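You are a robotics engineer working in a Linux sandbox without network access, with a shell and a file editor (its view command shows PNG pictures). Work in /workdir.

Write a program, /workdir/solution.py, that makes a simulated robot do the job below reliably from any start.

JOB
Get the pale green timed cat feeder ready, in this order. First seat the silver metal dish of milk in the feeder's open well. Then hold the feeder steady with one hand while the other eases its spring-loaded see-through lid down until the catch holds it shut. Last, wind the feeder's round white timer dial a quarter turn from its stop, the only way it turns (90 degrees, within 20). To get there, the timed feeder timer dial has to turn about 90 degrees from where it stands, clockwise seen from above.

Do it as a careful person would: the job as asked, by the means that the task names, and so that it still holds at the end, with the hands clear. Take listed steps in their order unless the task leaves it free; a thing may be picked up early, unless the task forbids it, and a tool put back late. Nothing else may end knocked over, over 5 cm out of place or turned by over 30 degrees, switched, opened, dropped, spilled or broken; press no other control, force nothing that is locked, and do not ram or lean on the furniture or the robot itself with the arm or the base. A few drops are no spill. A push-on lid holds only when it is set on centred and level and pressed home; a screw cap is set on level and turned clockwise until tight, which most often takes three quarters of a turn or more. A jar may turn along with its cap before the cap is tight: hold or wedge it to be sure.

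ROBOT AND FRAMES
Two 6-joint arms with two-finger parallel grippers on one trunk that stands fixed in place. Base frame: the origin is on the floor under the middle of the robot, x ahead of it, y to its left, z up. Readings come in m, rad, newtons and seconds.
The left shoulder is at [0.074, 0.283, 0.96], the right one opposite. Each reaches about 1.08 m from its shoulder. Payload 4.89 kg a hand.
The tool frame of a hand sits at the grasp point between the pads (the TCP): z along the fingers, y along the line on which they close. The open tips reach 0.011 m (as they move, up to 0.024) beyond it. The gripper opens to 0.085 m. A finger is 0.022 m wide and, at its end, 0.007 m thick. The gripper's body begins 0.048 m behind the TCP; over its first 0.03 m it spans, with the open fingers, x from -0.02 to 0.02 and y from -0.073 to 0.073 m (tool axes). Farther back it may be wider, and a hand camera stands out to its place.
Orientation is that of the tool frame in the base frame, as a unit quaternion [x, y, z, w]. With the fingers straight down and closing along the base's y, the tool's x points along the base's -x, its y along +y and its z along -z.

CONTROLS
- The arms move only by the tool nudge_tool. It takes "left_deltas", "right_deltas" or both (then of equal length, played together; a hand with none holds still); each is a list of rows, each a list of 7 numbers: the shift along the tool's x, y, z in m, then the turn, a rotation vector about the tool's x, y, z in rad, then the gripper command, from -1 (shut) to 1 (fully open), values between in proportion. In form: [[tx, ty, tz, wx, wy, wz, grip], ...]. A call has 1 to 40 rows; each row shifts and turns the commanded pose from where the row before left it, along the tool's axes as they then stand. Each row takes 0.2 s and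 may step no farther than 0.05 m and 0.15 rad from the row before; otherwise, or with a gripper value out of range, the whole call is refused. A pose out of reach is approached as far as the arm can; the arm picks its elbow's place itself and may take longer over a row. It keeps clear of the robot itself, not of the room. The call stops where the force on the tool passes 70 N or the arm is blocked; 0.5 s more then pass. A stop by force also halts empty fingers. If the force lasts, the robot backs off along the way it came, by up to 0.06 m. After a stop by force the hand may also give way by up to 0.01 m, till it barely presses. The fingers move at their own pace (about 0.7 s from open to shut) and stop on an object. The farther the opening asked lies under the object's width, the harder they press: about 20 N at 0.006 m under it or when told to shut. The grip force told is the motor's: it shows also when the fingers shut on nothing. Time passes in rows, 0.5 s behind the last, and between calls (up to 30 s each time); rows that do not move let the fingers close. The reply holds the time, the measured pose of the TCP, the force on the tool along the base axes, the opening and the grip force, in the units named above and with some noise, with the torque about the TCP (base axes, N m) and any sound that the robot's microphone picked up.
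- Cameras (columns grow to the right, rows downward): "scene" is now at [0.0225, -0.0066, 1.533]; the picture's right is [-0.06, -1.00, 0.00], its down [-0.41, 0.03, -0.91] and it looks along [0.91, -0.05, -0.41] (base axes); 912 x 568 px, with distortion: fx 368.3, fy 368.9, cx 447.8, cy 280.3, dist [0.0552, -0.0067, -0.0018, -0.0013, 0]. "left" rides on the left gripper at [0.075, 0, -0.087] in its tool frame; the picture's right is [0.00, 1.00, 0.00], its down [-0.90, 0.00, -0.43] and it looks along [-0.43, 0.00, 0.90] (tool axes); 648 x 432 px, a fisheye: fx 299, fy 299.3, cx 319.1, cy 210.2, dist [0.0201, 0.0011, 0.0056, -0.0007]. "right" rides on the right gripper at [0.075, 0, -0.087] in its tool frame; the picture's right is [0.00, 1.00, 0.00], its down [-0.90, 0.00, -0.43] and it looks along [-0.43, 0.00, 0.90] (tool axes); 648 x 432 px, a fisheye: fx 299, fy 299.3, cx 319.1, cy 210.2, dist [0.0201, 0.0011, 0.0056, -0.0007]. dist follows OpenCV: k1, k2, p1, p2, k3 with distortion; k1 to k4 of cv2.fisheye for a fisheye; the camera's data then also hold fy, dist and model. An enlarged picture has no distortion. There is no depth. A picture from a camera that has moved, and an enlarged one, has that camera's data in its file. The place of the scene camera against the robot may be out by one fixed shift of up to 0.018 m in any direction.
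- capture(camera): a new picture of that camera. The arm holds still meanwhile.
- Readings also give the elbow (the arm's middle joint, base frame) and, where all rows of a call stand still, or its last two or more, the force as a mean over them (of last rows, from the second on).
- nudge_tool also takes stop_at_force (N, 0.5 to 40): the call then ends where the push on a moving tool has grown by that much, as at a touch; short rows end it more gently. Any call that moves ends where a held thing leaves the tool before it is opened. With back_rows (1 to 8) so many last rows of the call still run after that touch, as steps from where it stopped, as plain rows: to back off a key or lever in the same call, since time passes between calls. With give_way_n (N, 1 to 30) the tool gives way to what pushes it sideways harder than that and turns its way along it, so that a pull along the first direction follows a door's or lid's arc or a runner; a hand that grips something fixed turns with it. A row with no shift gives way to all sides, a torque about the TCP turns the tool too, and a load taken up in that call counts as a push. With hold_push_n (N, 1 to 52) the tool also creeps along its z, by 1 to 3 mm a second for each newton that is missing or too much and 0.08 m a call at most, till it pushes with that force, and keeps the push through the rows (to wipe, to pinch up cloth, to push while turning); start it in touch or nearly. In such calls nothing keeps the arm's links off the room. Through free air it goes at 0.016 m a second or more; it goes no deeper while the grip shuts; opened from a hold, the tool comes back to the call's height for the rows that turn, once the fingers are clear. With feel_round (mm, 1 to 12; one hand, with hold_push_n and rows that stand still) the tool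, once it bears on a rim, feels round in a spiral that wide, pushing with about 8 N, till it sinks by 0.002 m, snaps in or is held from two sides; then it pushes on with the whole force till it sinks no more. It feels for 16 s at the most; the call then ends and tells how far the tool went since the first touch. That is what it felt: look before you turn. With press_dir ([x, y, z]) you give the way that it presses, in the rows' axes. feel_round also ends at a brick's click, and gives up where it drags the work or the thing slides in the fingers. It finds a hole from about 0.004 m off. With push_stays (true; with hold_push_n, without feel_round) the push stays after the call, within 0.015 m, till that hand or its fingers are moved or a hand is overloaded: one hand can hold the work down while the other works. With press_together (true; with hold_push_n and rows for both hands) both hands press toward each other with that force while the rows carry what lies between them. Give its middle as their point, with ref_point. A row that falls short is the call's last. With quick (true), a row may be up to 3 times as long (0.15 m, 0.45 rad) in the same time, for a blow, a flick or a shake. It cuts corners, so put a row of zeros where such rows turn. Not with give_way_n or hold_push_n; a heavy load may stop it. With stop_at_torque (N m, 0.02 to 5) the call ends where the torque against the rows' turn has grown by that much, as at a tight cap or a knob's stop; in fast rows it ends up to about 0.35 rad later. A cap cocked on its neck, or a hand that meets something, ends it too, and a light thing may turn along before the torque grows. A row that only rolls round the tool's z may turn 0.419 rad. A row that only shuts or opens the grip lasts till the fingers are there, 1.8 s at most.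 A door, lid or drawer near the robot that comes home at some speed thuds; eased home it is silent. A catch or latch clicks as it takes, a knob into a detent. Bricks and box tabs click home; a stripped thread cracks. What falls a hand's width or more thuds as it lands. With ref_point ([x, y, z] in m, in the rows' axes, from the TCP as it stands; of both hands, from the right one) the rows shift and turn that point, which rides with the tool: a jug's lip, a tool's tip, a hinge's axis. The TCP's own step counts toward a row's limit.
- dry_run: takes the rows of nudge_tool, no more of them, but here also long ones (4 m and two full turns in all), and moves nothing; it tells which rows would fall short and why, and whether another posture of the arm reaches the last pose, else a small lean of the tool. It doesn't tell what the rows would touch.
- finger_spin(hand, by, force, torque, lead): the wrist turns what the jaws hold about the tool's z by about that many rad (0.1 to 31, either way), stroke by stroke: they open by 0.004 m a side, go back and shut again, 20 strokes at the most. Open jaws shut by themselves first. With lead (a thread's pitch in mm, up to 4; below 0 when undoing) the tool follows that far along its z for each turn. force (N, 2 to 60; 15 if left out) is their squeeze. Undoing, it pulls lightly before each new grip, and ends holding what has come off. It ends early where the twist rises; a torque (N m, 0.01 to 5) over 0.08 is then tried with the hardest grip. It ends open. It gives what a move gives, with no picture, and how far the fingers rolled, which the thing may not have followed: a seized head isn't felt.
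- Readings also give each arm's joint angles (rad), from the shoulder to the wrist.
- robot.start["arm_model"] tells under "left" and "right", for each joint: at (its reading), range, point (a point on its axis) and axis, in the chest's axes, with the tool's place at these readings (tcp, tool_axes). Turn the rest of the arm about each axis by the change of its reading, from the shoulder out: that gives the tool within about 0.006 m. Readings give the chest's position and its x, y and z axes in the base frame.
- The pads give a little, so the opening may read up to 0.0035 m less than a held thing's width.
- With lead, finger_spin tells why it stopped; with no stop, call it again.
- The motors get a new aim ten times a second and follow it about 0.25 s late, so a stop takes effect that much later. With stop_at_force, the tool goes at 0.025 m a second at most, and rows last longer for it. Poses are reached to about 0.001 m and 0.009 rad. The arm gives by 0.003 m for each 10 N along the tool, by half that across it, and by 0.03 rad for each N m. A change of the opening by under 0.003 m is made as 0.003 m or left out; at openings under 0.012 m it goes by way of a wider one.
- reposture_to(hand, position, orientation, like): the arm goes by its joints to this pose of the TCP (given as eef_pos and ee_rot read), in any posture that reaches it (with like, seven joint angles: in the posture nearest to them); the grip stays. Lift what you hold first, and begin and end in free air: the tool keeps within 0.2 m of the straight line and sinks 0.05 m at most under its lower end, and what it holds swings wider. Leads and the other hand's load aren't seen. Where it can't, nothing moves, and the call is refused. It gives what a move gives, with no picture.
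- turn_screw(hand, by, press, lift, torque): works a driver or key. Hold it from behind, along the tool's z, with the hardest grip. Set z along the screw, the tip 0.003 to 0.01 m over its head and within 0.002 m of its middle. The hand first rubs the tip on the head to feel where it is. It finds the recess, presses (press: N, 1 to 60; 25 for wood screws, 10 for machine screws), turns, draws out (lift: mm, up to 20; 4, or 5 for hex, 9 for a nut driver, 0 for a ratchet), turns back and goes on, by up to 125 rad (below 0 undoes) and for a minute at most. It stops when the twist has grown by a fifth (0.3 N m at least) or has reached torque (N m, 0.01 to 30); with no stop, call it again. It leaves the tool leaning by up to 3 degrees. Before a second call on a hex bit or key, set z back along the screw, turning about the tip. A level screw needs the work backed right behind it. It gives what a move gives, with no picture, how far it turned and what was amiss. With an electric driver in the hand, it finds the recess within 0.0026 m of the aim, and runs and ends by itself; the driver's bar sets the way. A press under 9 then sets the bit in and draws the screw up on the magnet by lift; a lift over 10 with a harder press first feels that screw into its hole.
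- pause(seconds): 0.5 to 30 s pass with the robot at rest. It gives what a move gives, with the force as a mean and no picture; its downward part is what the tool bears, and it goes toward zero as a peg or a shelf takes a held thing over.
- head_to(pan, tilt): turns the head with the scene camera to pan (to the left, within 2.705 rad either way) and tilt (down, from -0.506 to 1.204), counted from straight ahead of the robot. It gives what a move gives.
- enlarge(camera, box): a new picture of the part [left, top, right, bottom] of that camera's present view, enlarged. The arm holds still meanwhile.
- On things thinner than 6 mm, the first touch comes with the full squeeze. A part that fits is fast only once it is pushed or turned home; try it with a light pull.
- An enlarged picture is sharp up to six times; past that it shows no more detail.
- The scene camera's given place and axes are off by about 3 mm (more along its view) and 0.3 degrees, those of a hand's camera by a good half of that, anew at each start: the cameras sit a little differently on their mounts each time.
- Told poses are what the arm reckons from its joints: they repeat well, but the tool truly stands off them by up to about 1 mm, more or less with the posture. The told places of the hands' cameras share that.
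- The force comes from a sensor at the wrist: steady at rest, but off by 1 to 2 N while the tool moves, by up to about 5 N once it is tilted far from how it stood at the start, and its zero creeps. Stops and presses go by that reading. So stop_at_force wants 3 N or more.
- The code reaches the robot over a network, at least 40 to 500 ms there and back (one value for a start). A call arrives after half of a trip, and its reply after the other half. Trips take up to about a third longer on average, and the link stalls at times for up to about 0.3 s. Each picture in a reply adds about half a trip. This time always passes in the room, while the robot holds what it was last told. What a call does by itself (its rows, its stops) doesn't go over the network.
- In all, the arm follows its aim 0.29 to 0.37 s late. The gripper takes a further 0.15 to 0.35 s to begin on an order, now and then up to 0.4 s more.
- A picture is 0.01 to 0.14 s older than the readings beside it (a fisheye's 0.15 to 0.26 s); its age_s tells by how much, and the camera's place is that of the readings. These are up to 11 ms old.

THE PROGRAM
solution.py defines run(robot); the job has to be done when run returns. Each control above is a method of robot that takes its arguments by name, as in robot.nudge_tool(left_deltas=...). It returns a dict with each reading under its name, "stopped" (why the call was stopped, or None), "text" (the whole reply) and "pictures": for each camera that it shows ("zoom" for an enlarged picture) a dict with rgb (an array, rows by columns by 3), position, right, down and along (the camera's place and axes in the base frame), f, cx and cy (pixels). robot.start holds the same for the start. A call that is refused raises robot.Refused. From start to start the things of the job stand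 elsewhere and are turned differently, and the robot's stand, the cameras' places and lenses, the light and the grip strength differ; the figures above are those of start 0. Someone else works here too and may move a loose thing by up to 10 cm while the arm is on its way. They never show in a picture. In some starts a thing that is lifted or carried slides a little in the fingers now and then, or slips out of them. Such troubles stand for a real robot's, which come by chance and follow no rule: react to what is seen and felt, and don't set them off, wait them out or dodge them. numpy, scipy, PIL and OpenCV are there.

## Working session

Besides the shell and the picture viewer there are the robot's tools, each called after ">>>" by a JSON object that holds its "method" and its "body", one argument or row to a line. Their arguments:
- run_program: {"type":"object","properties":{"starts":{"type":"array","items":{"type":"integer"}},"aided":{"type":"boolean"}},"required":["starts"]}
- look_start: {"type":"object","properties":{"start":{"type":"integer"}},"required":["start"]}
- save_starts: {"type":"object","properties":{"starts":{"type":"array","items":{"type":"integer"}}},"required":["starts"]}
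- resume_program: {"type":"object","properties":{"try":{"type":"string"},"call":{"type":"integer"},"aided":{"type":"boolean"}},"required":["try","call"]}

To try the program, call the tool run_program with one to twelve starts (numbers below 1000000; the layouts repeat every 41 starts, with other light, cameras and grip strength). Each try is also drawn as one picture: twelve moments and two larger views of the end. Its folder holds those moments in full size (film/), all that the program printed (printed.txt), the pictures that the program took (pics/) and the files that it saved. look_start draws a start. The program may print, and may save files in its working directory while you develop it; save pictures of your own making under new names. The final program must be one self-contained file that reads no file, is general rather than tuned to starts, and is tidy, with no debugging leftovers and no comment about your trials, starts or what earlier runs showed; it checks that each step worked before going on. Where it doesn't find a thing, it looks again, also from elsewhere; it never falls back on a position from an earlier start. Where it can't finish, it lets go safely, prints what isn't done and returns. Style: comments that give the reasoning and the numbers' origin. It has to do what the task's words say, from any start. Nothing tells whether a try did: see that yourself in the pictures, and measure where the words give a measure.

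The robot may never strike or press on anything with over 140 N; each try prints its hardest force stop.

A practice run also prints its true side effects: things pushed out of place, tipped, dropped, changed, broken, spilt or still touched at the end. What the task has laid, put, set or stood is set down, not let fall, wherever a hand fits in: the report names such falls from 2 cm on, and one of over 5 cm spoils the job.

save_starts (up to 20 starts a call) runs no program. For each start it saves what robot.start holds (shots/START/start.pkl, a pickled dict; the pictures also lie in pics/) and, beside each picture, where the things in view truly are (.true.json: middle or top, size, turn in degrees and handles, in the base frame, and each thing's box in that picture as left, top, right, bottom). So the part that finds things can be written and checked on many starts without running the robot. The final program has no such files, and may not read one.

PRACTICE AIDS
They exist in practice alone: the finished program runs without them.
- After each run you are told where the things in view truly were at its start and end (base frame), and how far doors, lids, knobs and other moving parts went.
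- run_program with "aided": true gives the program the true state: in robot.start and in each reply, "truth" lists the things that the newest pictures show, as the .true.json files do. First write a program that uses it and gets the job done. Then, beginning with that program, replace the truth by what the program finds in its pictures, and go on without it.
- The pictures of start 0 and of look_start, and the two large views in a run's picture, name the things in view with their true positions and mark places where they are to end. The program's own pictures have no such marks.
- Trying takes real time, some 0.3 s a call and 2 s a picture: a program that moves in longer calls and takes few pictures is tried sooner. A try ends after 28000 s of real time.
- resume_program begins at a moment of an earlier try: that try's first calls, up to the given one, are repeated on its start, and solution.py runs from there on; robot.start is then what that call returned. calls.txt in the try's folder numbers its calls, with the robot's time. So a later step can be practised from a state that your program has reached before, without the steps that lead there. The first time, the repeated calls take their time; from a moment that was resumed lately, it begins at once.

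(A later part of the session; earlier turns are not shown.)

>>> {"method": "run_program", "body": {
  "starts": [0],
  "aided": true
}}

```text
start 0: the program ran to its end; ended at 16 s after 15 calls; force stops 0; side effects: none; picture: runs/004_start0/film.png
truly, at the start (base frame, m): feeder dish middle [0.846, -0.1, 0.838], turned -90.0 degrees; timed feeder well top [0.916, 0.218, 0.811], turned -90.0 degrees; timed feeder middle [0.876, 0.218, 0.83], turned -90.0 degrees; timed feeder lid middle [1.018, 0.217, 0.942], turned to 105.0 degrees (shut 0.0, open 105.0); timed feeder timer dial middle [0.793, 0.253, 0.872], turned to 0.0 degrees (shut 0.0, open 240.0)
truly, at the end (base frame, m): feeder dish middle [0.846, -0.1, 0.838], turned -90.0 degrees; timed feeder well top [0.916, 0.218, 0.811], turned -90.0 degrees; timed feeder middle [0.876, 0.218, 0.83], turned -90.0 degrees; timed feeder lid middle [1.018, 0.217, 0.942], turned to 105.0 degrees (shut 0.0, open 105.0); timed feeder timer dial middle [0.793, 0.253, 0.872], turned to 0.0 degrees (shut 0.0, open 240.0); food scale middle [0.828, -0.1, 0.809], turned -90.0 degrees; food scale tare button middle [0.742, -0.155, 0.819], slid to -0.0 (shut 0.0, open 0.002); timed feeder catch key middle [0.796, 0.168, 0.863], slid to -0.0 (shut 0.0, open 0.002); food bowl middle [0.788, -0.31, 0.821], turned -90.0 degrees; kibble jar middle [1.087, -0.05, 0.87], turned -90.0 degrees; water jug middle [1.028, -0.28, 0.872], turned -90.0 degrees
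truly, parts that move: timed feeder lid turns from 0 (shut) to 105 (open) degrees: 105 at the start, 105 to 105 on the way, 105 at the end; timed feeder timer dial turns from 0 (shut) to 240 (open) degrees: 0 at the start, 0 to 0 on the way, 0 at the end; timed feeder catch key slides from 0 (shut) to 2 (open) mm: -0 at the start, -0 to -0 on the way, -0 at the end; food scale tare button slides from 0 (shut) to 2 (open) mm: -0 at the start, -0 to -0 on the way, -0 at the end
osition: [-0.0, -0.0001, 0.96]
chest axes: [[1.0, 0.0, 0.0], [0.0, 1.0, 0.0], [0.0, 0.0, 1.0]]
head pan, tilt: [-0.061, 0.428] ['stopped', 'text', 'time_s', 'left_eef_pos', 'left_ee_rot', 'left_wrist_force', 'left_wrist_torque', 'left_grip_width', 'left_grip_force', 'left_joint angles', 'left_elbow', 'right_eef_pos', 'right_ee_rot', 'right_wrist_force', 'right_wrist_torque', 'right_grip_width', 'right_grip_force', 'right_joint angles', 'right_elbow', 'right hand out of reach, approached as far as the arm can', "right joints allow a turn about the tool's z of", 'chest position', 'chest axes', 'head pan, tilt', 'truth', 'pictures'] []
{'stopped': None, 'text': 'every row is in reach', 'every row is in reach': '', 'truth': [{'name': 'feeder dish', 'centre': [0.846, -0.1, 0.838], 'size': [0.126, 0.123, 0.041], 'yaw': -90.0, 'tilt': 0, 'foot_top_z': [0.818, 0.859]}, {'name': 'timed feeder well', 'top': [0.916, 0.218, 0.811], 'size': [0.15, 0.14], 'yaw': -90.0}, {'name': 'timed feeder', 'centre': [0.876, 0.218, 0.83], 'size': [0.17, 0.25, 0.061], 'yaw': -90.0, 'tilt': 0, 'foot_top_z': [0.8, 0.861]}, {'name': 'timed feeder lid', 'centre': [1.018, 0.217, 0.942], 'handles': [[1.033, 0.129, 1.001]], 'moves': 'turns', 'axis': [0.0, 1.0, 0.0], 'pivot': [0.997, 0.218, 0.865], 'now': 105.0, 'shut_open': [0.0, 105.0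]}, {'name': 'timed feeder timer dial', 'centre': [0.793, 0.253, 0.872], 'handles': [[0.793, 0.253, 0.874]], 'moves': 'turns', 'axis': [0.0, 0.0, -1.0], 'pivot': [0.793, 0.253, 0.861], 'now': 0.0, 'shut_open': [0.0, 240.0]}, {'name': 'food scale', 'centre': [0.828, -0.1, 0.809], 'size': [0.17, 0.22, 0.018], 'yaw': -90.0, 'tilt': 0, 'foot_top_z': [0.8, 0.818]}, {'name': 'food scale tare button', 'centre': [0.742, -0.155, 0.819], 'handles': [[0.742, -0.155, 0.821]], 'moves': 'slides', 'axis': [0.0, 0.0, -1.0], 'now': -0.0, 'shut_open': [0.0, 0.002]}, {'name': 'timed feeder catch key', 'centre': [0.796, 0.168, 0.863], 'moves': 'slides', 'axis': [0.0, 0.0, -1.0], 'now': -0.0, 'shut_open': [0.0, 0.002]}, {'name': 'food bowl', 'centre': [0.788, -0.31, 0.821], 'size': [0.132, 0.129, 0.041], 'yaw': -90.0, 'tilt': 0, 'foot_top_z': [0.8, 0.841]}, {'name': 'kibble jar', 'centre': [1.087, -0.05, 0.87], 'size': [0.076, 0.074, 0.14], 'yaw': -90.0, 'tilt': 0, 'foot_top_z': [0.8, 0.94]}, {'name': 'water jug', 'centre': [1.028, -0.28, 0.872], 'size': [0.173, 0.12, 0.145], 'yaw': -90.0, 'tilt': 0, 'foot_top_z': [0.8, 0.945], 'handles': [[1.028, -0.36, 0.88]]}], 'pictures': {}}
```

```bash
cd /workdir; ls runs/004_start0 runs/004_start0/pics; cat runs/004_start0/calls.txt; grep -v "^chest\|^head" runs/004_start0/printed.txt | tail -60 | cut -c1-400
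```

```text
runs/004_start0:
calls.txt
film
film.png
pics
printed.txt
solution.py

runs/004_start0/pics:
000_left.json
000_left.png
000_right.json
000_right.png
000_scene.json
000_scene.png
001_zoom.json
001_zoom.png
002_zoom.json
002_zoom.png
004_left.json
004_left.png
007_left.json
007_left.png
009_right.json
009_right.png
010_zoom.json
010_zoom.png
015_right.json
015_right.png
016_zoom.json
016_zoom.png
1 0.1 s enlarge
2 0.3 s enlarge
3 3.8 s nudge_tool
4 3.9 s capture
5 6.4 s nudge_tool
6 6.5 s capture
7 9.3 s nudge_tool
8 9.5 s capture
9 9.7 s enlarge
10 12.0 s nudge_tool
11 13.5 s nudge_tool
12 15.0 s nudge_tool
13 15.1 s capture
14 15.2 s enlarge
15 15.4 s dry_run
right_grip_force: 0.0
right_joint angles: [0.246, 0.737, 0.0, 0.918, 1.653, 1.571, 0.246]
right_elbow: [0.335, -0.3431, 1.275]
right joints allow a turn about the tool's z of: [2.793, -3.316]
time_s: 12.0
left_eef_pos: [0.5994, 0.3498, 1.149]
left_ee_rot: [0.0, 1.0, 0.0, 0.001]
left_wrist_force: [0.1, -0.7, -0.1]
left_wrist_torque: [0.1, 0.01, 0.01]
left_grip_width: 0.0852
left_grip_force: 0.1
left_joint angles: [-0.12, 0.082, 0.0, 1.47, 1.553, 1.569, -0.119]
left_elbow: [0.0951, 0.417, 1.3841]
right_eef_pos: [0.7793, -0.1004, 0.9997]
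right_ee_rot: [0.0, 1.0, 0.0, 0.001]
right_wrist_force: [-0.6, -0.4, 0.2]
right_wrist_torque: [0.08, -0.1, 0.01]
right_grip_width: 0.0852
right_grip_force: 0.0
right_joint angles: [0.248, 0.735, 0.0, 0.923, 1.658, 1.571, 0.246]
right_elbow: [0.334, -0.3431, 1.2751]
left joints allow a turn about the tool's z of: [2.793, -3.142]
time_s: 13.5
left_eef_pos: [0.5998, 0.3497, 1.1489]
left_ee_rot: [0.0, 1.0, 0.0, 0.0]
left_wrist_force: [0.3, -0.7, -0.1]
left_wrist_torque: [0.1, 0.03, 0.01]
left_grip_width: 0.0852
left_grip_force: 0.0
left_joint angles: [-0.119, 0.084, 0.0, 1.468, 1.552, 1.571, -0.119]
left_elbow: [0.0961, 0.417, 1.3831]
right_eef_pos: [0.7803, -0.0997, 1.0999]
right_ee_rot: [0.0, 1.0, 0.001, -0.001]
right_wrist_force: [-0.4, 0.1, 0.0]
right_wrist_torque: [0.0, -0.04, 0.01]
right_grip_width: 0.0852
right_grip_force: 0.0
right_joint angles: [0.246, 0.757, 0.0, 0.625, 1.382, 1.569, 0.246]
right_elbow: [0.341, -0.3419, 1.2689]
right joints allow a turn about the tool's z of: [2.793, -3.316]
time_s: 15.0
left_eef_pos: [0.5998, 0.3501, 1.1488]
left_ee_rot: [0.0, 1.0, 0.0, 0.0]
left_wrist_force: [0.3, -0.4, -0.2]
left_wrist_torque: [0.04, 0.04, 0.01]
left_grip_width: 0.0852
left_grip_force: 0.0
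left_joint angles: [-0.12, 0.084, 0.0, 1.468, 1.552, 1.571, -0.119]
left_elbow: [0.0961, 0.4172, 1.384]
right_eef_pos: [0.7977, -0.0822, 1.0853]
right_ee_rot: [-0.134, 0.989, -0.043, -0.041]
right_wrist_force: [0.4, -0.8, 0.0]
right_wrist_torque: [0.11, 0.07, 0.01]
right_grip_width: 0.0852
right_grip_force: 0.1
right_joint angles: [0.284, 1.084, 0.0, 0.021, 1.011, 1.642, 0.019]
right_elbow: [0.419, -0.3081, 1.1592]
right hand out of reach, approached as far as the arm can: row 3 (row 3: joint 3 at its end (1 is at the shoulder); short by 0.009 m and 0.087 rad)
right joints allow a turn about the tool's z of: [2.967, -2.967]
{'stopped': None, 'text': 'every row is in reach', 'every row is in reach': '', 'truth': [{'name': 'feeder dish', 'centre': [0.846, -0.1, 0.838], 'size': [0.126, 0.123, 0.041], 'yaw': -90.0, 'tilt': 0, 'foot_top_z': [0.818, 0.859]}, {'name': 'timed feeder well', 'top': [0.916, 0.218, 0.811], 'size': [0.15, 0.14], 'yaw': -90.0}, {'name': 'timed feeder', 'centre': [0.876, 0.218, 0.83], 'size': [0.17
```

View /workdir/runs/004_start0/film.png

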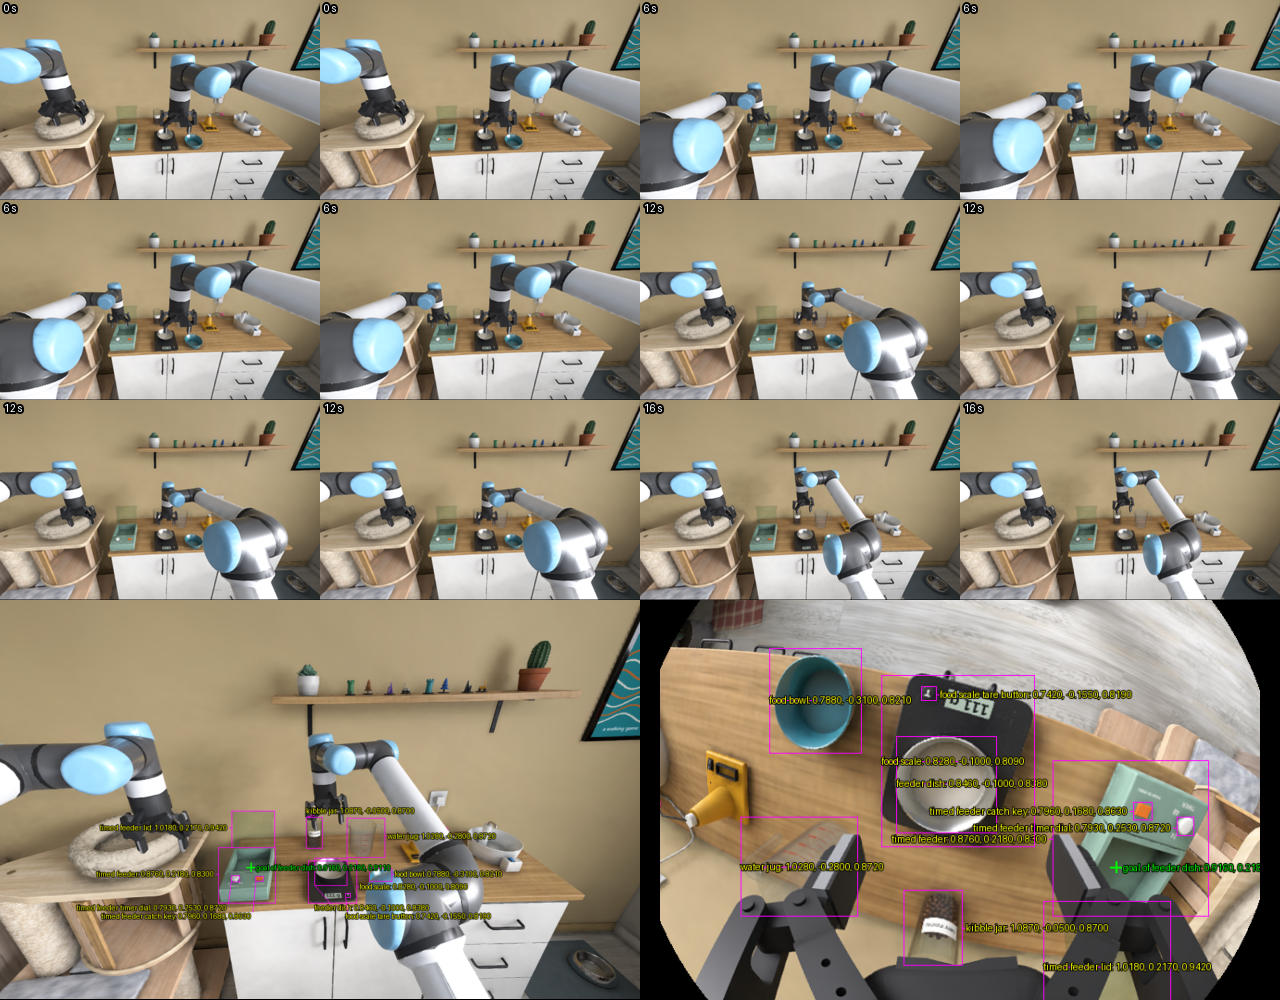

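```bash
cd /workdir; python3 - <<'E'
from PIL import Image
import glob
fs=['001_zoom','002_zoom','004_left','007_left','009_right','010_zoom']
for f in fs: print(Image.open(f'runs/004_start0/pics/{f}.png').size, open(f'runs/004_start0/pics/{f}.json').read())
im=Image.new('RGB',(1400,1500))
for i,f in enumerate(fs):
    a=Image.open(f'runs/004_start0/pics/{f}.png'); a.thumbnail((700,500)); im.paste(a,((i%2)*700,(i//2)*500))
im.save('v.png')
E
```

```text
(912, 572) {"position": [0.0225, -0.0066, 1.533], "right": [-0.0602, -0.9982, 0.0], "down": [-0.4142, 0.025, -0.9099], "along": [0.9082, -0.0548, -0.4149], "f": 1327.9, "cx": 733.0, "cy": 1.0, "age_s": 0.031}
(912, 572) {"position": [0.0225, -0.0066, 1.533], "right": [-0.0602, -0.9982, 0.0], "down": [-0.4142, 0.025, -0.9099], "along": [0.9082, -0.0548, -0.4149], "f": 2131.2, "cx": 299.0, "cy": -344.1, "age_s": 0.045}
(648, 432) {"position": [0.7243, 0.2194, 1.2077], "right": [-0.0007, 1.0, 0.0003], "down": [0.9028, 0.0005, 0.4301], "along": [0.4301, 0.0006, -0.9028], "f": 299.0, "cx": 319.1, "cy": 210.2, "fy": 299.3, "dist": [0.0201, 0.0011, 0.0056, -0.0007], "model": "fisheye", "age_s": 0.212}
(648, 432) {"position": [0.7048, 0.2183, 1.0865], "right": [-0.0005, 1.0, 0.0002], "down": [0.9028, 0.0003, 0.4299], "along": [0.4299, 0.0003, -0.9028], "f": 299.0, "cx": 319.1, "cy": 210.2, "fy": 299.3, "dist": [0.0201, 0.0011, 0.0056, -0.0007], "model": "fisheye", "age_s": 0.218}
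(648, 432) {"position": [0.7041, -0.1014, 1.0873], "right": [-0.0004, 1.0, -0.0], "down": [0.903, 0.0003, 0.4298], "along": [0.4298, 0.0001, -0.903], "f": 299.0, "cx": 319.1, "cy": 210.2, "fy": 299.3, "dist": [0.0201, 0.0011, 0.0056, -0.0007], "model": "fisheye", "age_s": 0.239}
(648, 648) {"position": [0.7037, -0.1014, 1.0876], "right": [-0.0003, 1.0, 0.0002], "down": [0.9024, 0.0003, 0.431], "along": [0.431, 0.0003, -0.9024], "f": 893.1, "cx": 320.7, "cy": 359.1, "age_s": 0.233}
```

View /workdir/v.png

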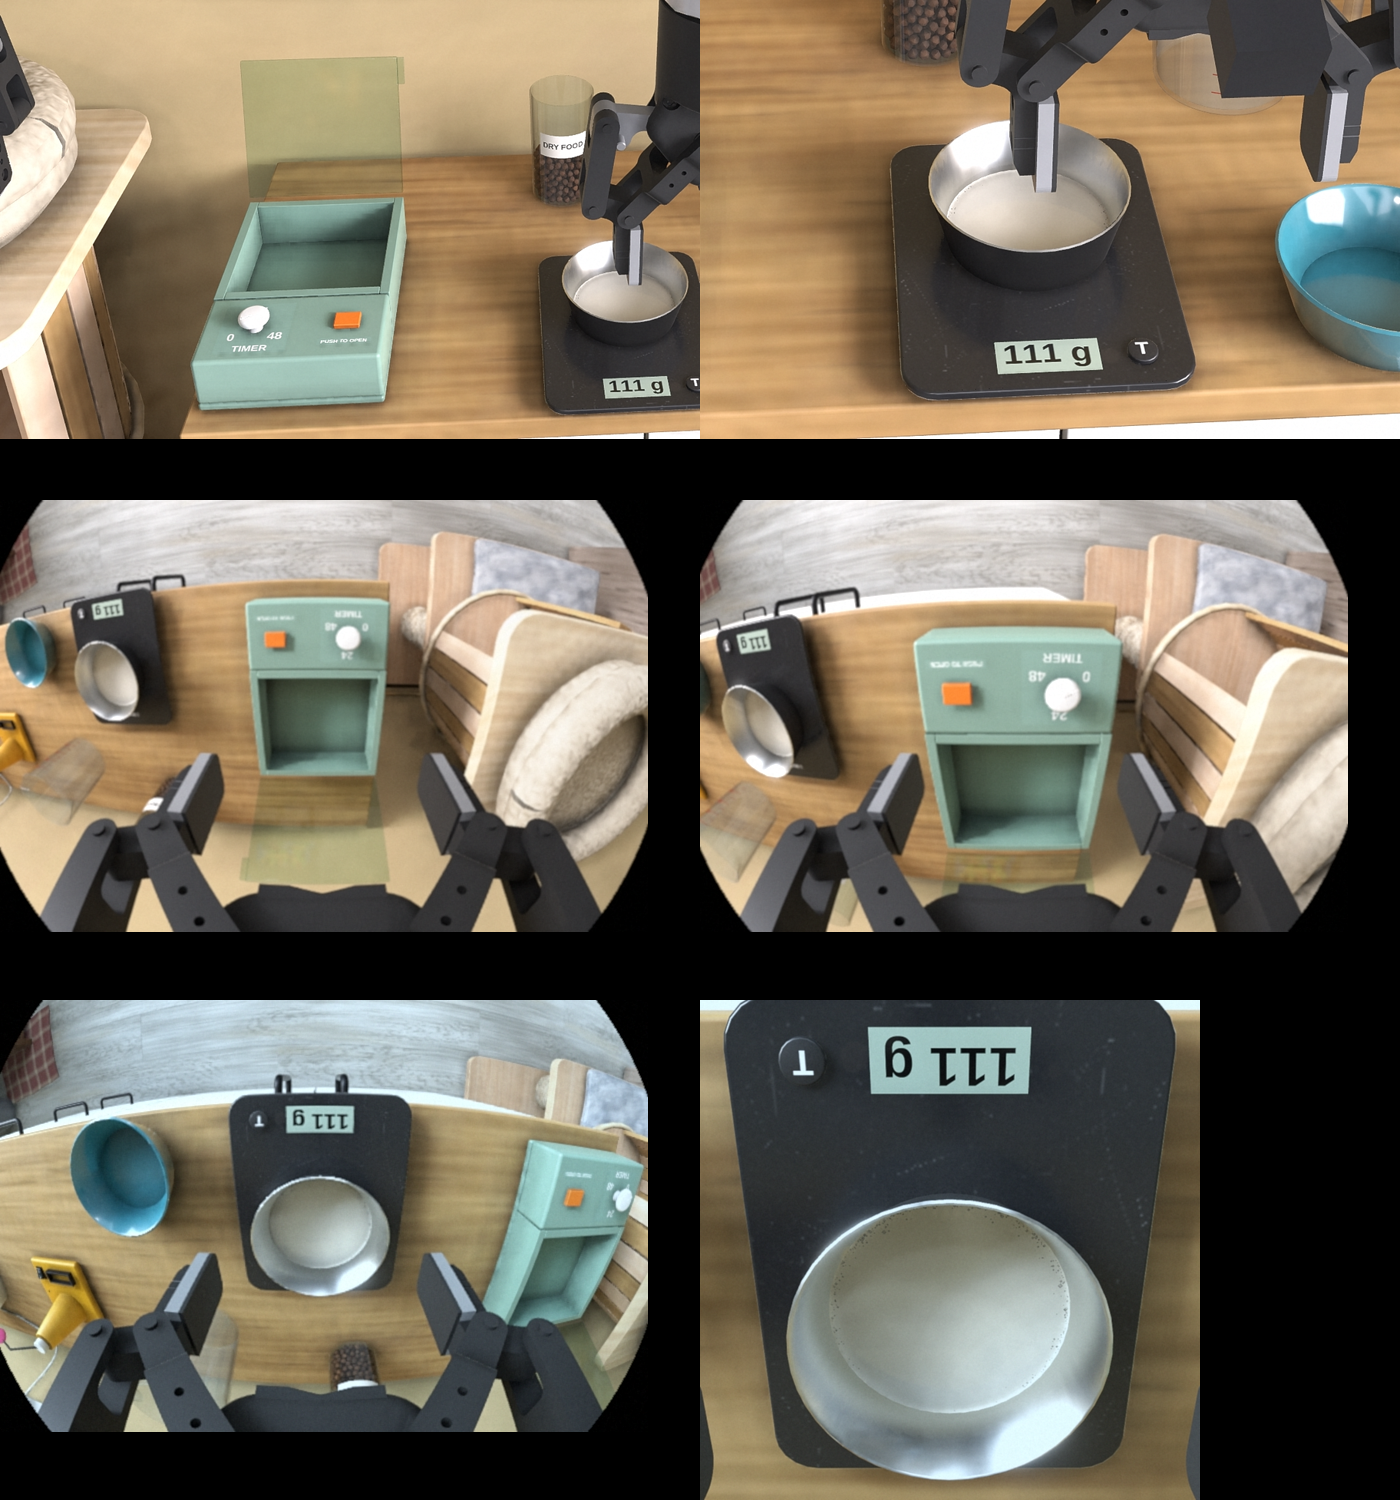

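```bash
cd /workdir; cat > dev.py <<'E'
import numpy as np, json, pickle, cv2
from PIL import Image
def project(cam,P):
    P=np.asarray(P,float); d=P-np.asarray(cam['position'])
    x,y,z=d@np.asarray(cam['right']),d@np.asarray(cam['down']),d@np.asarray(cam['along'])
    m=cam.get('model'); fy=cam.get('fy',cam['f'])
    if m=='fisheye':
        r=np.hypot(x,y)+1e-12; t=np.arctan2(r,z); k=cam['dist']
        s=t*(1+k[0]*t**2+k[1]*t**4+k[2]*t**6+k[3]*t**8)/r; a,b=x*s,y*s
    else:
        z=np.maximum(z,1e-3); a,b=x/z,y/z
        if m=='radial':
            k1,k2,p1,p2,k3=cam['dist']; r2=np.minimum(a*a+b*b,4); g=1+k1*r2+k2*r2**2+k3*r2**3
            a,b=a*g+2*p1*a*b+p2*(r2+2*a*a),b*g+p1*(r2+2*b*b)+2*p2*a*b
    return np.stack([cam['cx']+cam['f']*a,cam['cy']+fy*b],-1)
def ray(cam,uv):
    uv=np.asarray(uv,float).reshape(-1,1,2); K=np.array([[cam['f'],0,cam['cx']],[0,cam.get('fy',cam['f']),cam['cy']],[0,0,1]])
    m=cam.get('model')
    if m=='fisheye': n=cv2.fisheye.undistortPoints(uv,K,np.array(cam['dist'],float))
    else: n=cv2.undistortPoints(uv,K,np.array(cam['dist'],float) if m else None)
    n=n.reshape(-1,2); d=n[:,:1]*np.array(cam['right'])+n[:,1:]*np.array(cam['down'])+np.array(cam['along'])
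    return d/np.linalg.norm(d,axis=1)[:,None]
def onz(cam,uv,z):
    d=ray(cam,uv); p=np.array(cam['position']); return p+d*((z-p[2])/d[:,2])[:,None]
def load(path):
    c=json.load(open(path+'.json')); c['rgb']=np.array(Image.open(path+'.png').convert('RGB')); return c
def start(s): return pickle.load(open(f'/workdir/shots/{s}/start.pkl','rb'))
def truth(s):
    T={}
    for c in ('scene','left','right'):
        try: d=json.load(open(f'/workdir/shots/{s}/pics/000_{c}.true.json'))
        except: continue
        for t in d['things']: T.setdefault(t['name'],t)
    return T
def ortho(cam,z,x0,x1,y0,y1,res):
    xs=np.arange(x1,x0,-res); ys=np.arange(y1,y0,-res)
    X,Y=np.meshgrid(xs,ys,indexing='ij'); uv=project(cam,np.stack([X,Y,np.full_like(X,z)],-1)).astype(np.float32)
    return cv2.remap(cam['rgb'],uv[...,0],uv[...,1],cv2.INTER_LINEAR)
E
python3 - <<'E'
from dev import *
acc={}
for z in (0.8,0.95,1.0,1.05):
    ims=[]
    for s in range(40):
        d=truth(s)['feeder dish']['centre']
        ims.append(ortho(start(s)['pictures']['scene'],z,d[0]-0.45,d[0]+0.45,d[1]-0.4,d[1]+1.1,0.002))
    a=np.median(ims,0).astype(np.uint8)
    for k in range(0,450,50): a[k,::4]=(255,0,0) 
    for k in range(0,750,50): a[::4,k]=(255,0,0)
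    acc[z]=a
v=list(acc.values())
Image.fromarray(np.vstack([np.hstack(v[:2]),np.hstack(v[2:])])).save('v.png')
E
```

```text
Traceback (most recent call last):
  File "<stdin>", line 8, in <module>
ValueError: setting an array element with a sequence. The requested array has an inhomogeneous shape after 1 dimensions. The detected shape was (40,) + inhomogeneous part.
```

View /workdir/v.png

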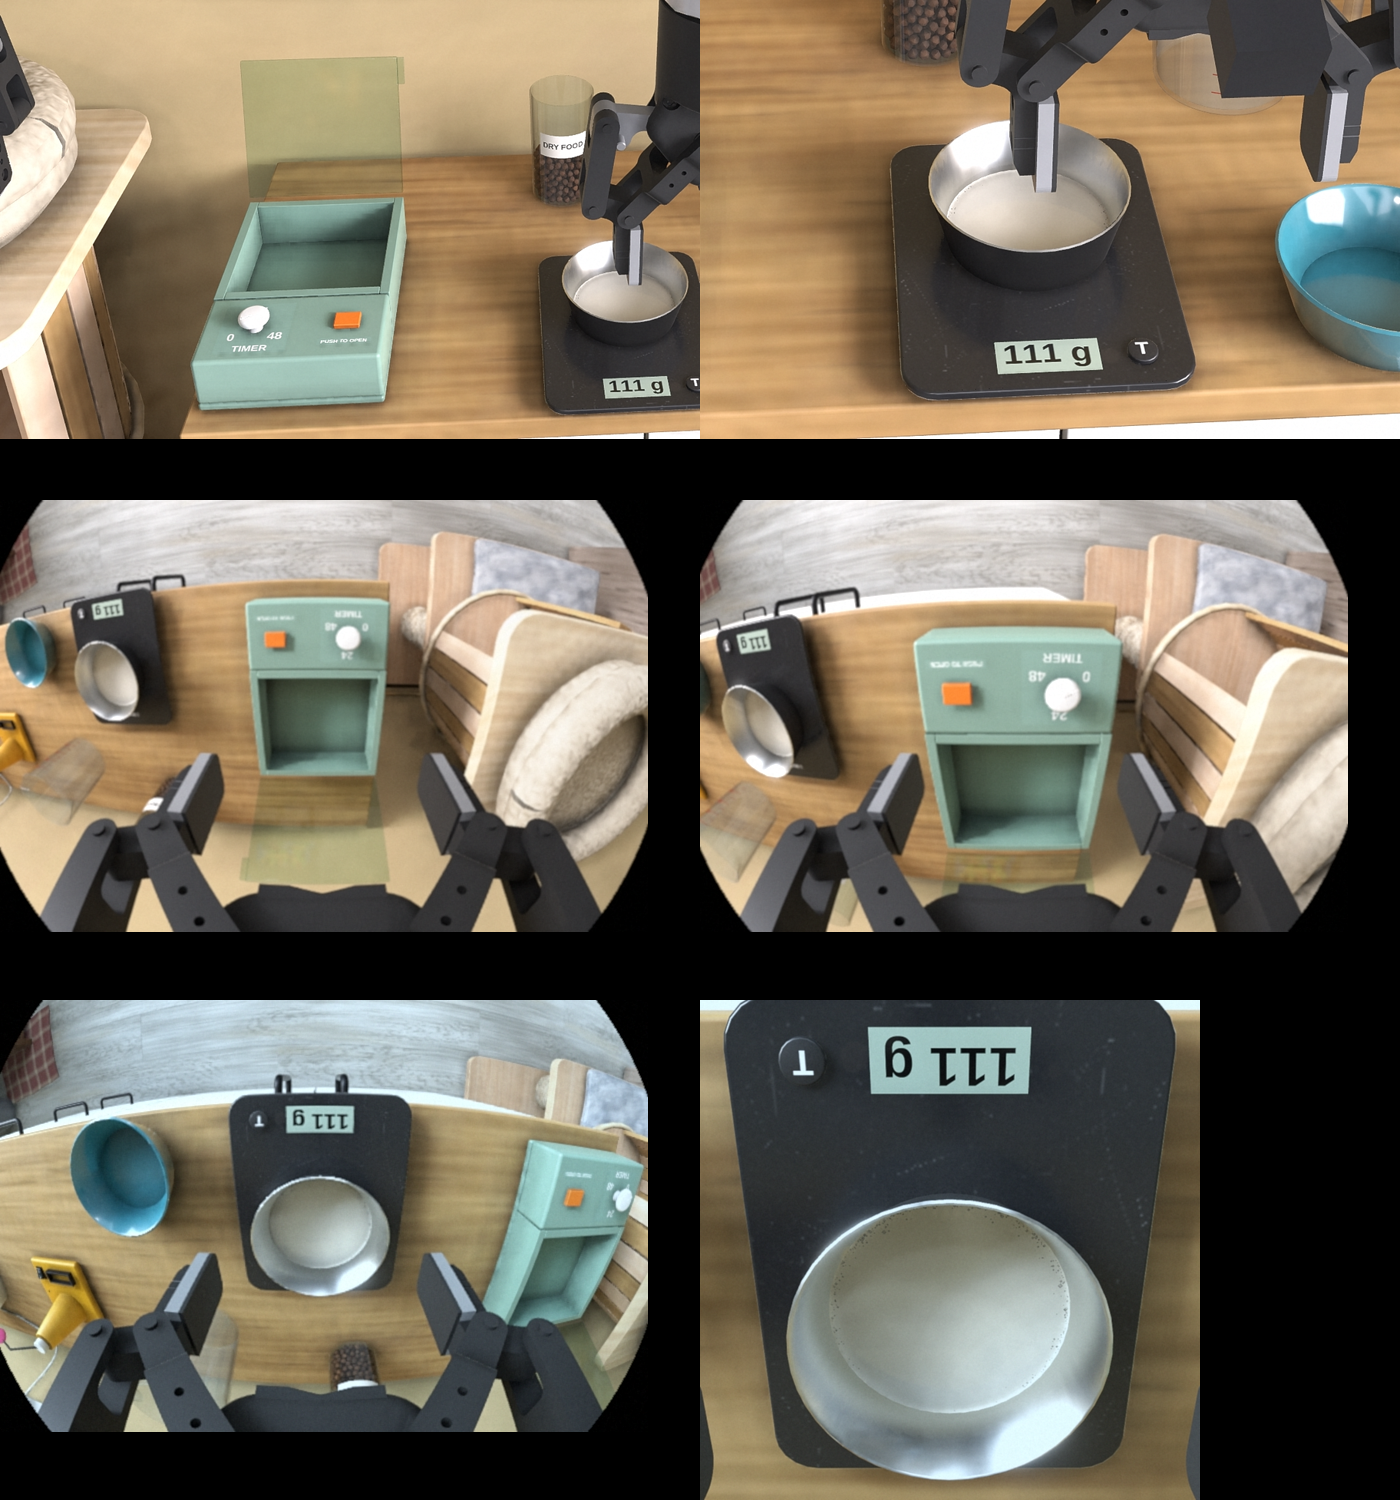

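```bash
cd /workdir; sed -i 's/xs=np.arange(x1,x0,-res); ys=np.arange(y1,y0,-res)/xs=x1-res*np.arange(round((x1-x0)\/res)); ys=y1-res*np.arange(round((y1-y0)\/res))/' dev.py; python3 - <<'E'
from dev import *
acc={}
for z in (0.8,0.95,1.0,1.05):
    ims=[]
    for s in range(40):
        d=truth(s)['feeder dish']['centre']
        ims.append(ortho(start(s)['pictures']['scene'],z,d[0]-0.45,d[0]+0.45,d[1]-0.4,d[1]+1.1,0.002))
    a=np.median(ims,0).astype(np.uint8)
    for k in range(25,450,50): a[k,::4]=(255,0,0) 
    for k in range(0,750,50): a[::4,k]=(255,0,0)
    acc[z]=a
v=list(acc.values())
Image.fromarray(np.vstack([np.hstack(v[:2]),np.hstack(v[2:])])).save('v.png')
E
```

```text
(no output)
```

View /workdir/v.png

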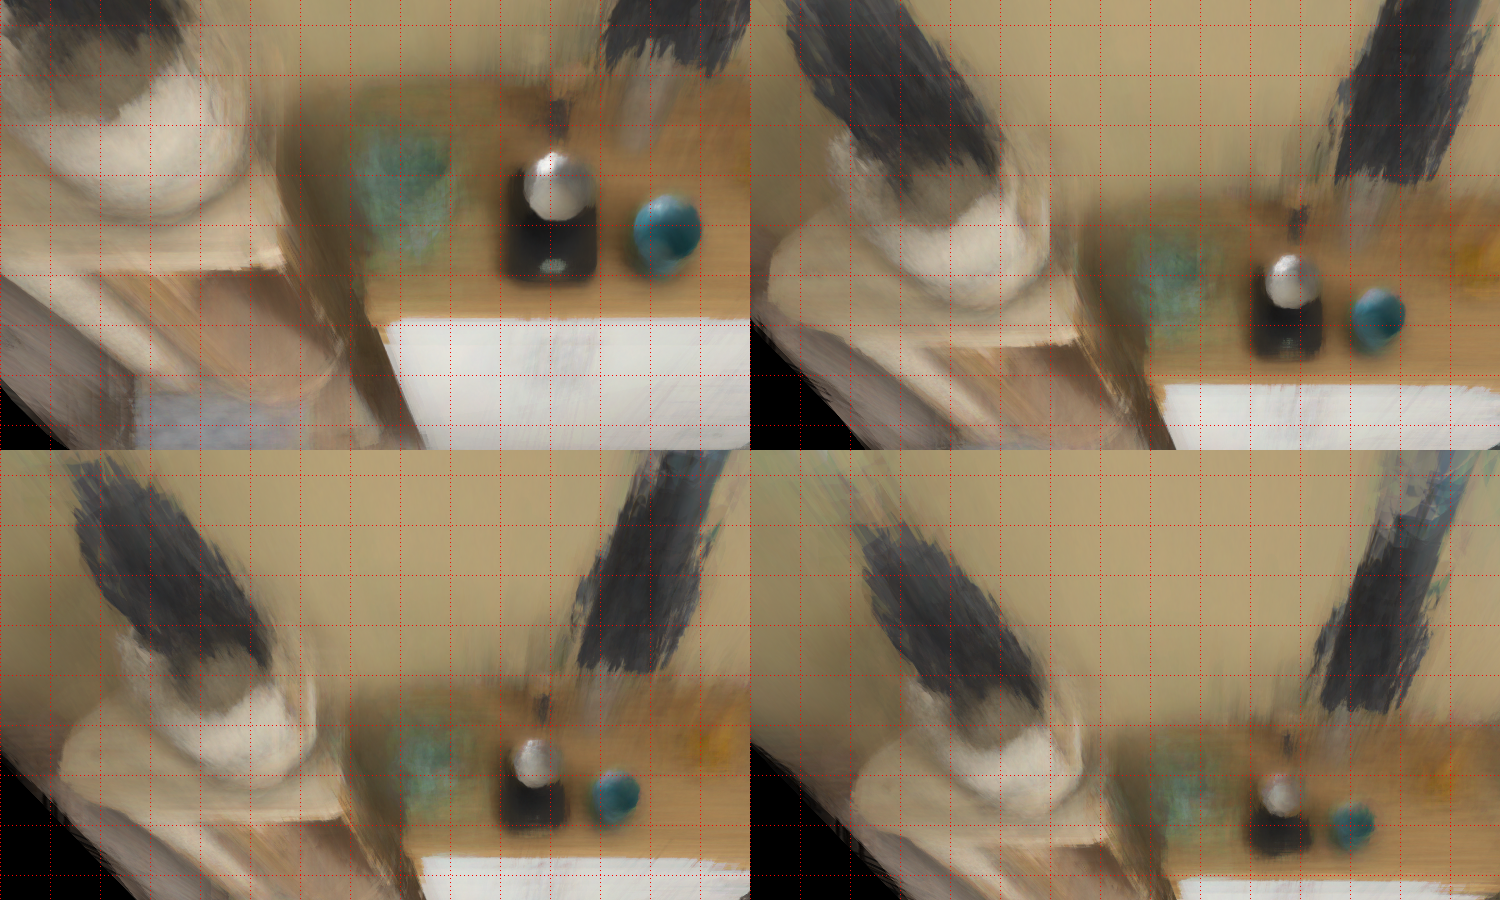

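```bash
cd /workdir; python3 - <<'E'
from dev import *
for k in range(2):
  ims=[]
  for s in range(k*20,k*20+20):
    a=ortho(start(s)['pictures']['scene'],0.8,0.55,1.3,-0.5,0.7,0.003).copy()
    for i in range(0,250,1):
        if i%33==0: a[i,::5]=(255,0,0)
    for i in range(0,400,1):
        if i%33==0: a[::5,i]=(255,0,0)
    cv2.putText(a,str(s),(5,20),0,0.7,(0,0,255),2)
    ims.append(a)
  Image.fromarray(np.vstack([np.hstack(ims[i*4:i*4+4]) for i in range(5)])).save(f'v{k}.png')
E
```

```text
(no output)
```

View /workdir/v0.png

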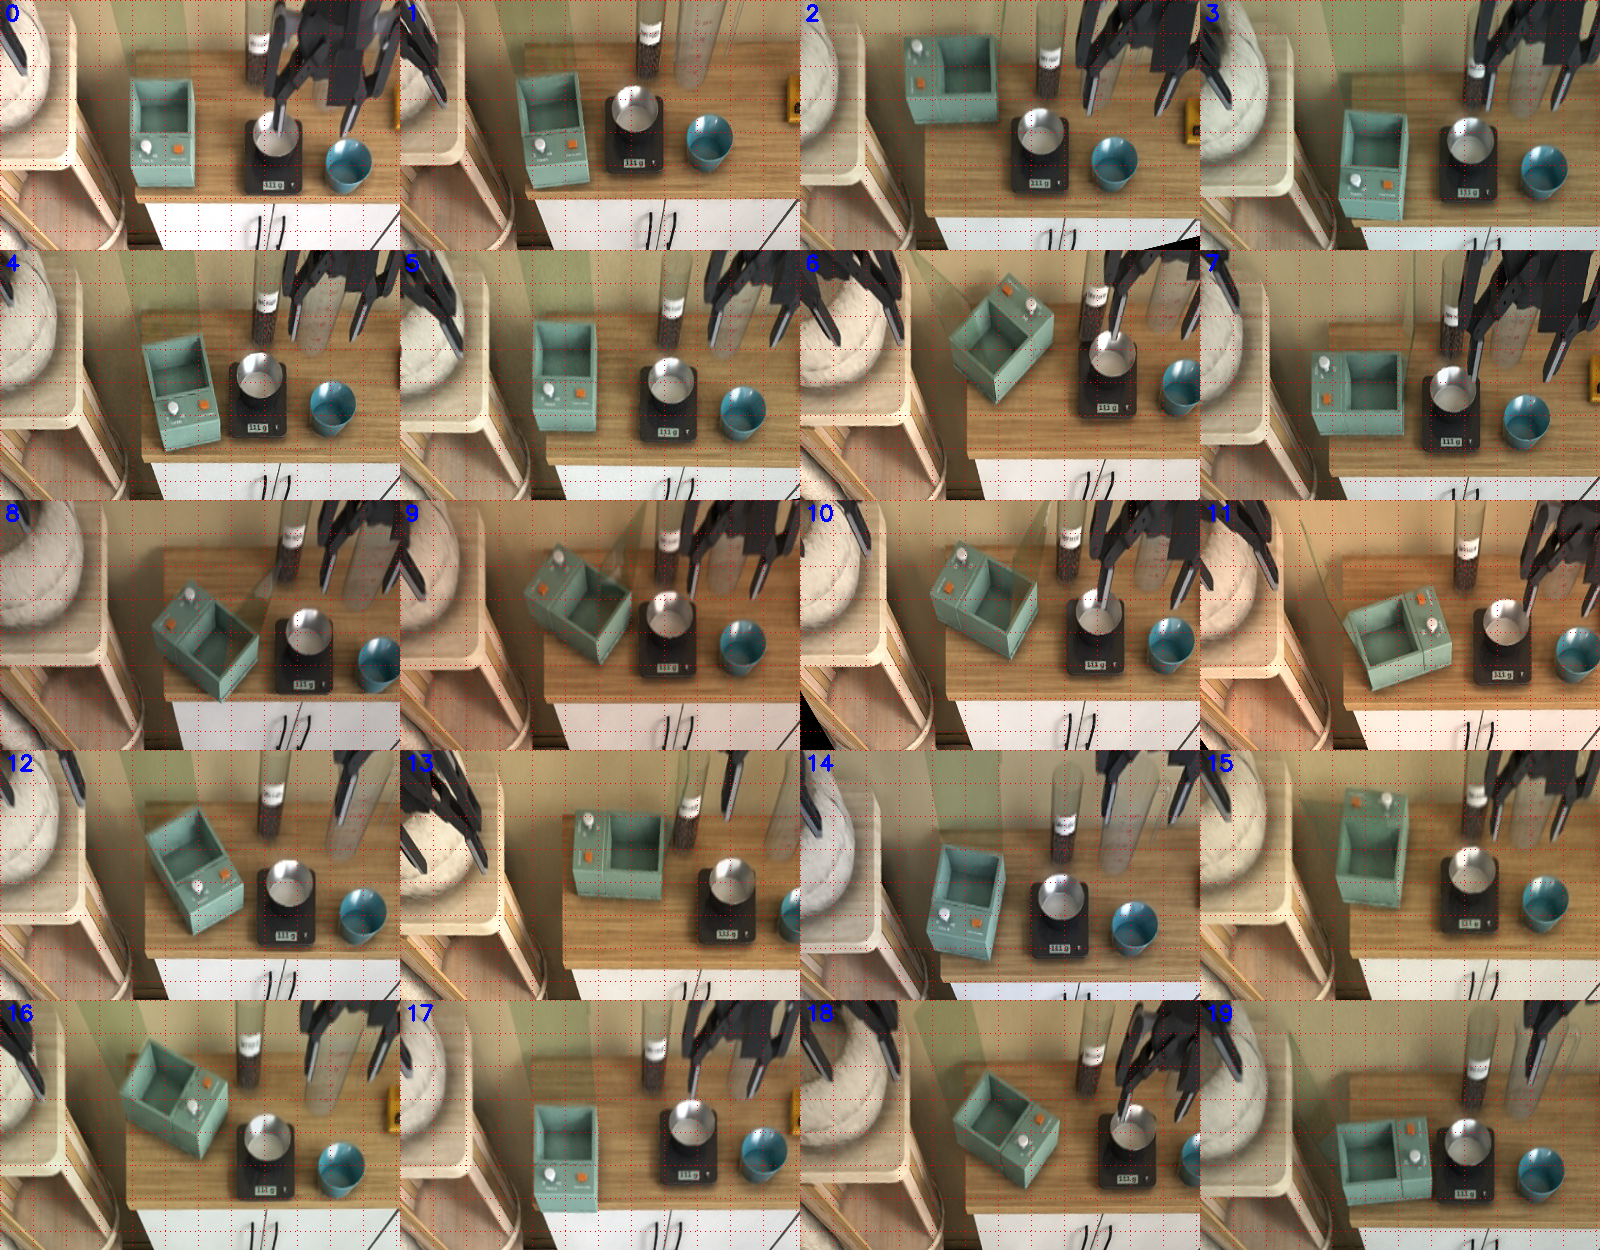

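```bash
cd /workdir; python3 - <<'E'
from dev import *
cams=[load('shots/0/pics/000_left'),load('runs/004_start0/pics/004_left'),load('runs/004_start0/pics/007_left'),load('shots/0/pics/000_scene')]
rows=[]
for z in (0.8,0.96,1.0,1.04):
  ims=[]
  for c in cams:
    a=ortho(c,z,0.6,1.2,0.2,1.0,0.002).copy()
    a[::50,::5]=(255,0,0); a[::5,::50]=(255,0,0)
    cv2.putText(a,str(z),(5,20),0,0.7,(0,0,255),2)
    ims.append(a)
  rows.append(np.hstack(ims))
Image.fromarray(np.vstack(rows)).save(f'v.png')
E
```

```text
(no output)
```

View /workdir/v.png

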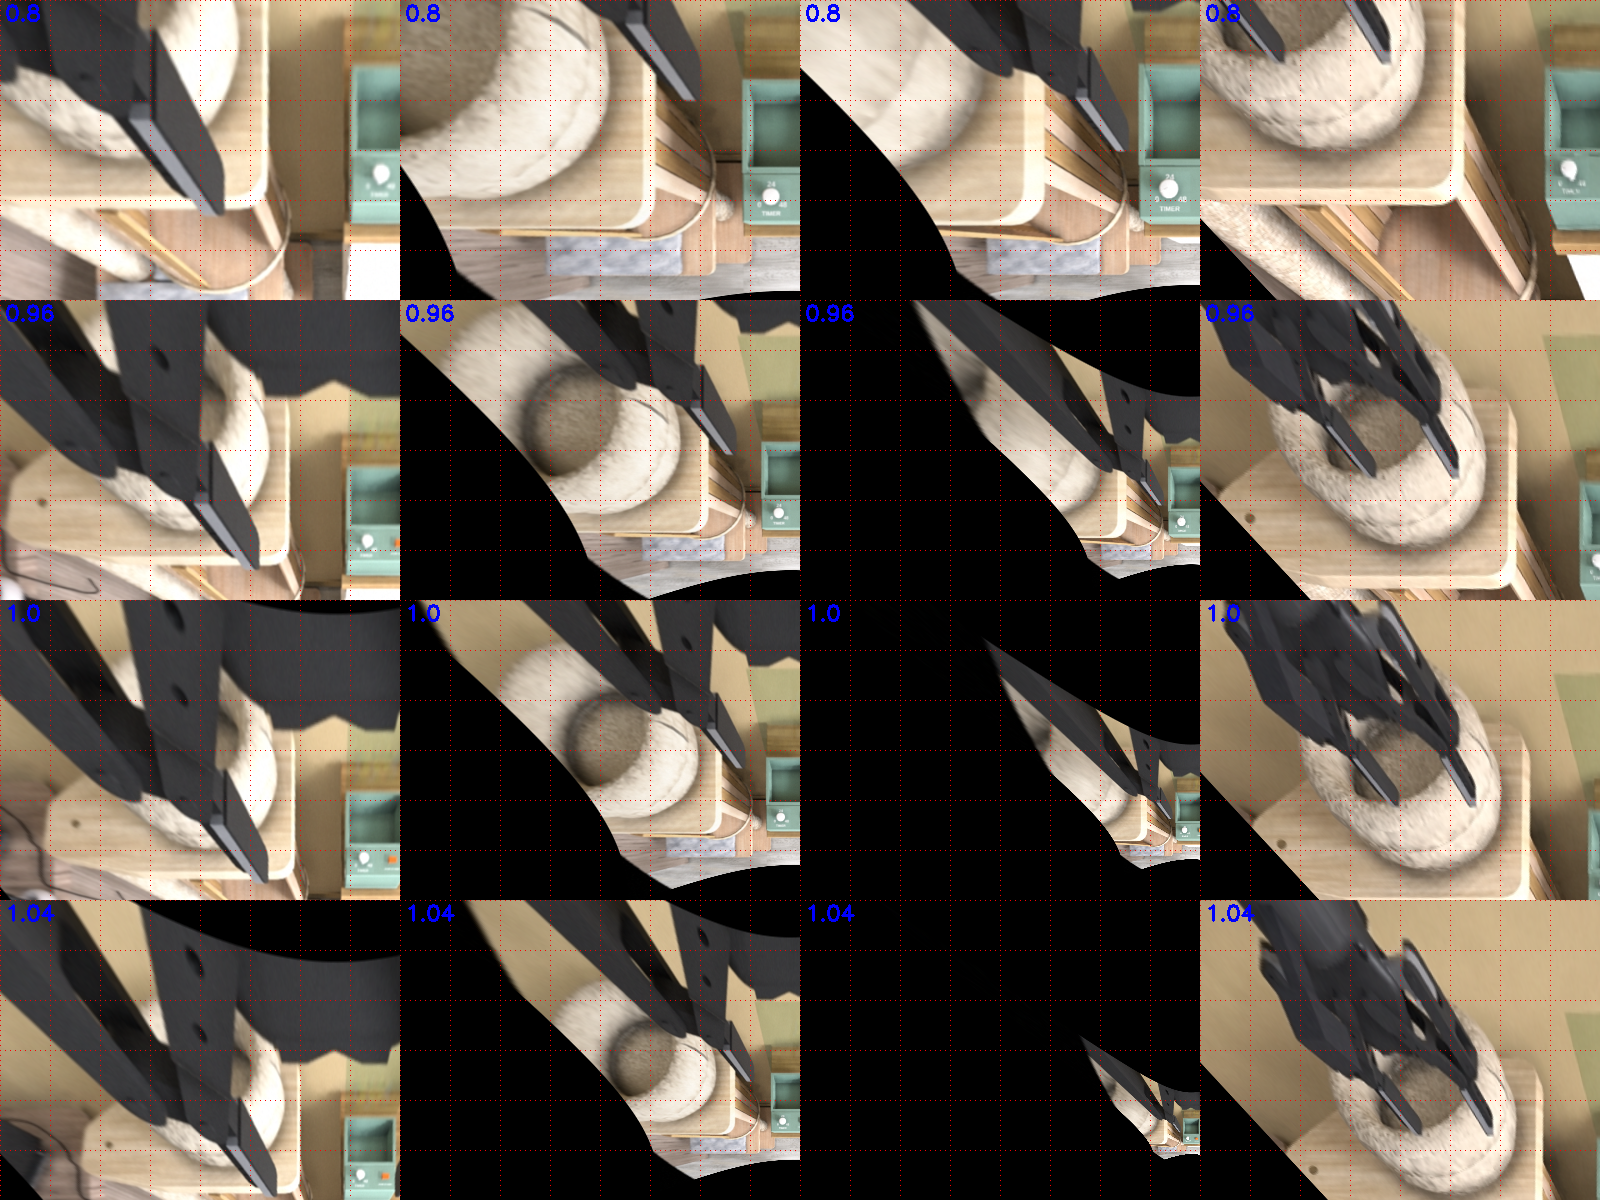

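```bash
cd /workdir; python3 - <<'E'
from dev import *
def circ(c,r,z): 
    a=np.linspace(0,2*np.pi,60); return np.stack([c[0]+r*np.cos(a),c[1]+r*np.sin(a),0*a+z],1)
def draw(im,cam,P,col,k):
    for p in project(cam,P): cv2.circle(im,(int((p[0]+.5)*k),int((p[1]+.5)*k)),1,col,-1)
out=[]
for n in ('010_zoom','002_zoom'):
    c=load('runs/004_start0/pics/'+n); k=1.5; im=cv2.resize(c['rgb'],None,fx=k,fy=k)
    draw(im,c,circ((.846,-.1),.06,.858),(255,0,0),k); draw(im,c,circ((.846,-.1),.048,.818),(0,255,0),k);draw(im,c,circ((.846,-.1),.049,.828),(0,0,255),k)
    out.append(im)
im=Image.new('RGB',(1900,980)); im.paste(Image.fromarray(out[0]),(0,0)); im.paste(Image.fromarray(out[1][:,200:1100]),(980,0)); im.save('v.png')
c=load('shots/0/pics/000_scene')
for uv in [(388,139),(388,147),(440,150),(441,193),(827,129)]:
    d=ray(c,uv)[0];p=np.array(c['position'])
    print(uv,[np.round(p+d*(x-p[0])/d[0],3) for x in (1.0,1.05,1.17)])
c=load('runs/002_start1/pics/000_scene')
for uv in [(568,5),(568,18),(626,89)]:
    d=ray(c,uv)[0];p=np.array(c['position'])
    print(uv,[np.round(p+d*(x-p[0])/d[0],3) for x in (1.0,1.05,1.17)])
E
```

```text
(388, 139) [array([1.   , 0.081, 1.469]), array([1.05 , 0.085, 1.466]), array([1.17 , 0.096, 1.458])]
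(388, 147) [array([1.   , 0.082, 1.451]), array([1.05 , 0.086, 1.447]), array([1.17 , 0.097, 1.437])]
(440, 150) [array([ 1.   , -0.046,  1.444]), array([ 1.05 , -0.048,  1.439]), array([ 1.17 , -0.053,  1.428])]
(441, 193) [array([ 1.   , -0.048,  1.338]), array([ 1.05 , -0.05 ,  1.328]), array([ 1.17 , -0.055,  1.304])]
(827, 129) [array([ 1.   , -1.016,  1.473]), array([ 1.05 , -1.068,  1.47 ]), array([ 1.17 , -1.192,  1.463])]
(568, 5) [array([1.   , 0.114, 1.48 ]), array([1.05 , 0.118, 1.478]), array([1.17 , 0.128, 1.474])]
(568, 18) [array([1.   , 0.11 , 1.459]), array([1.05 , 0.114, 1.457]), array([1.17 , 0.124, 1.45 ])]
(626, 89) [array([ 1.   , -0.023,  1.343]), array([ 1.05 , -0.025,  1.334]), array([ 1.17 , -0.032,  1.313])]
```

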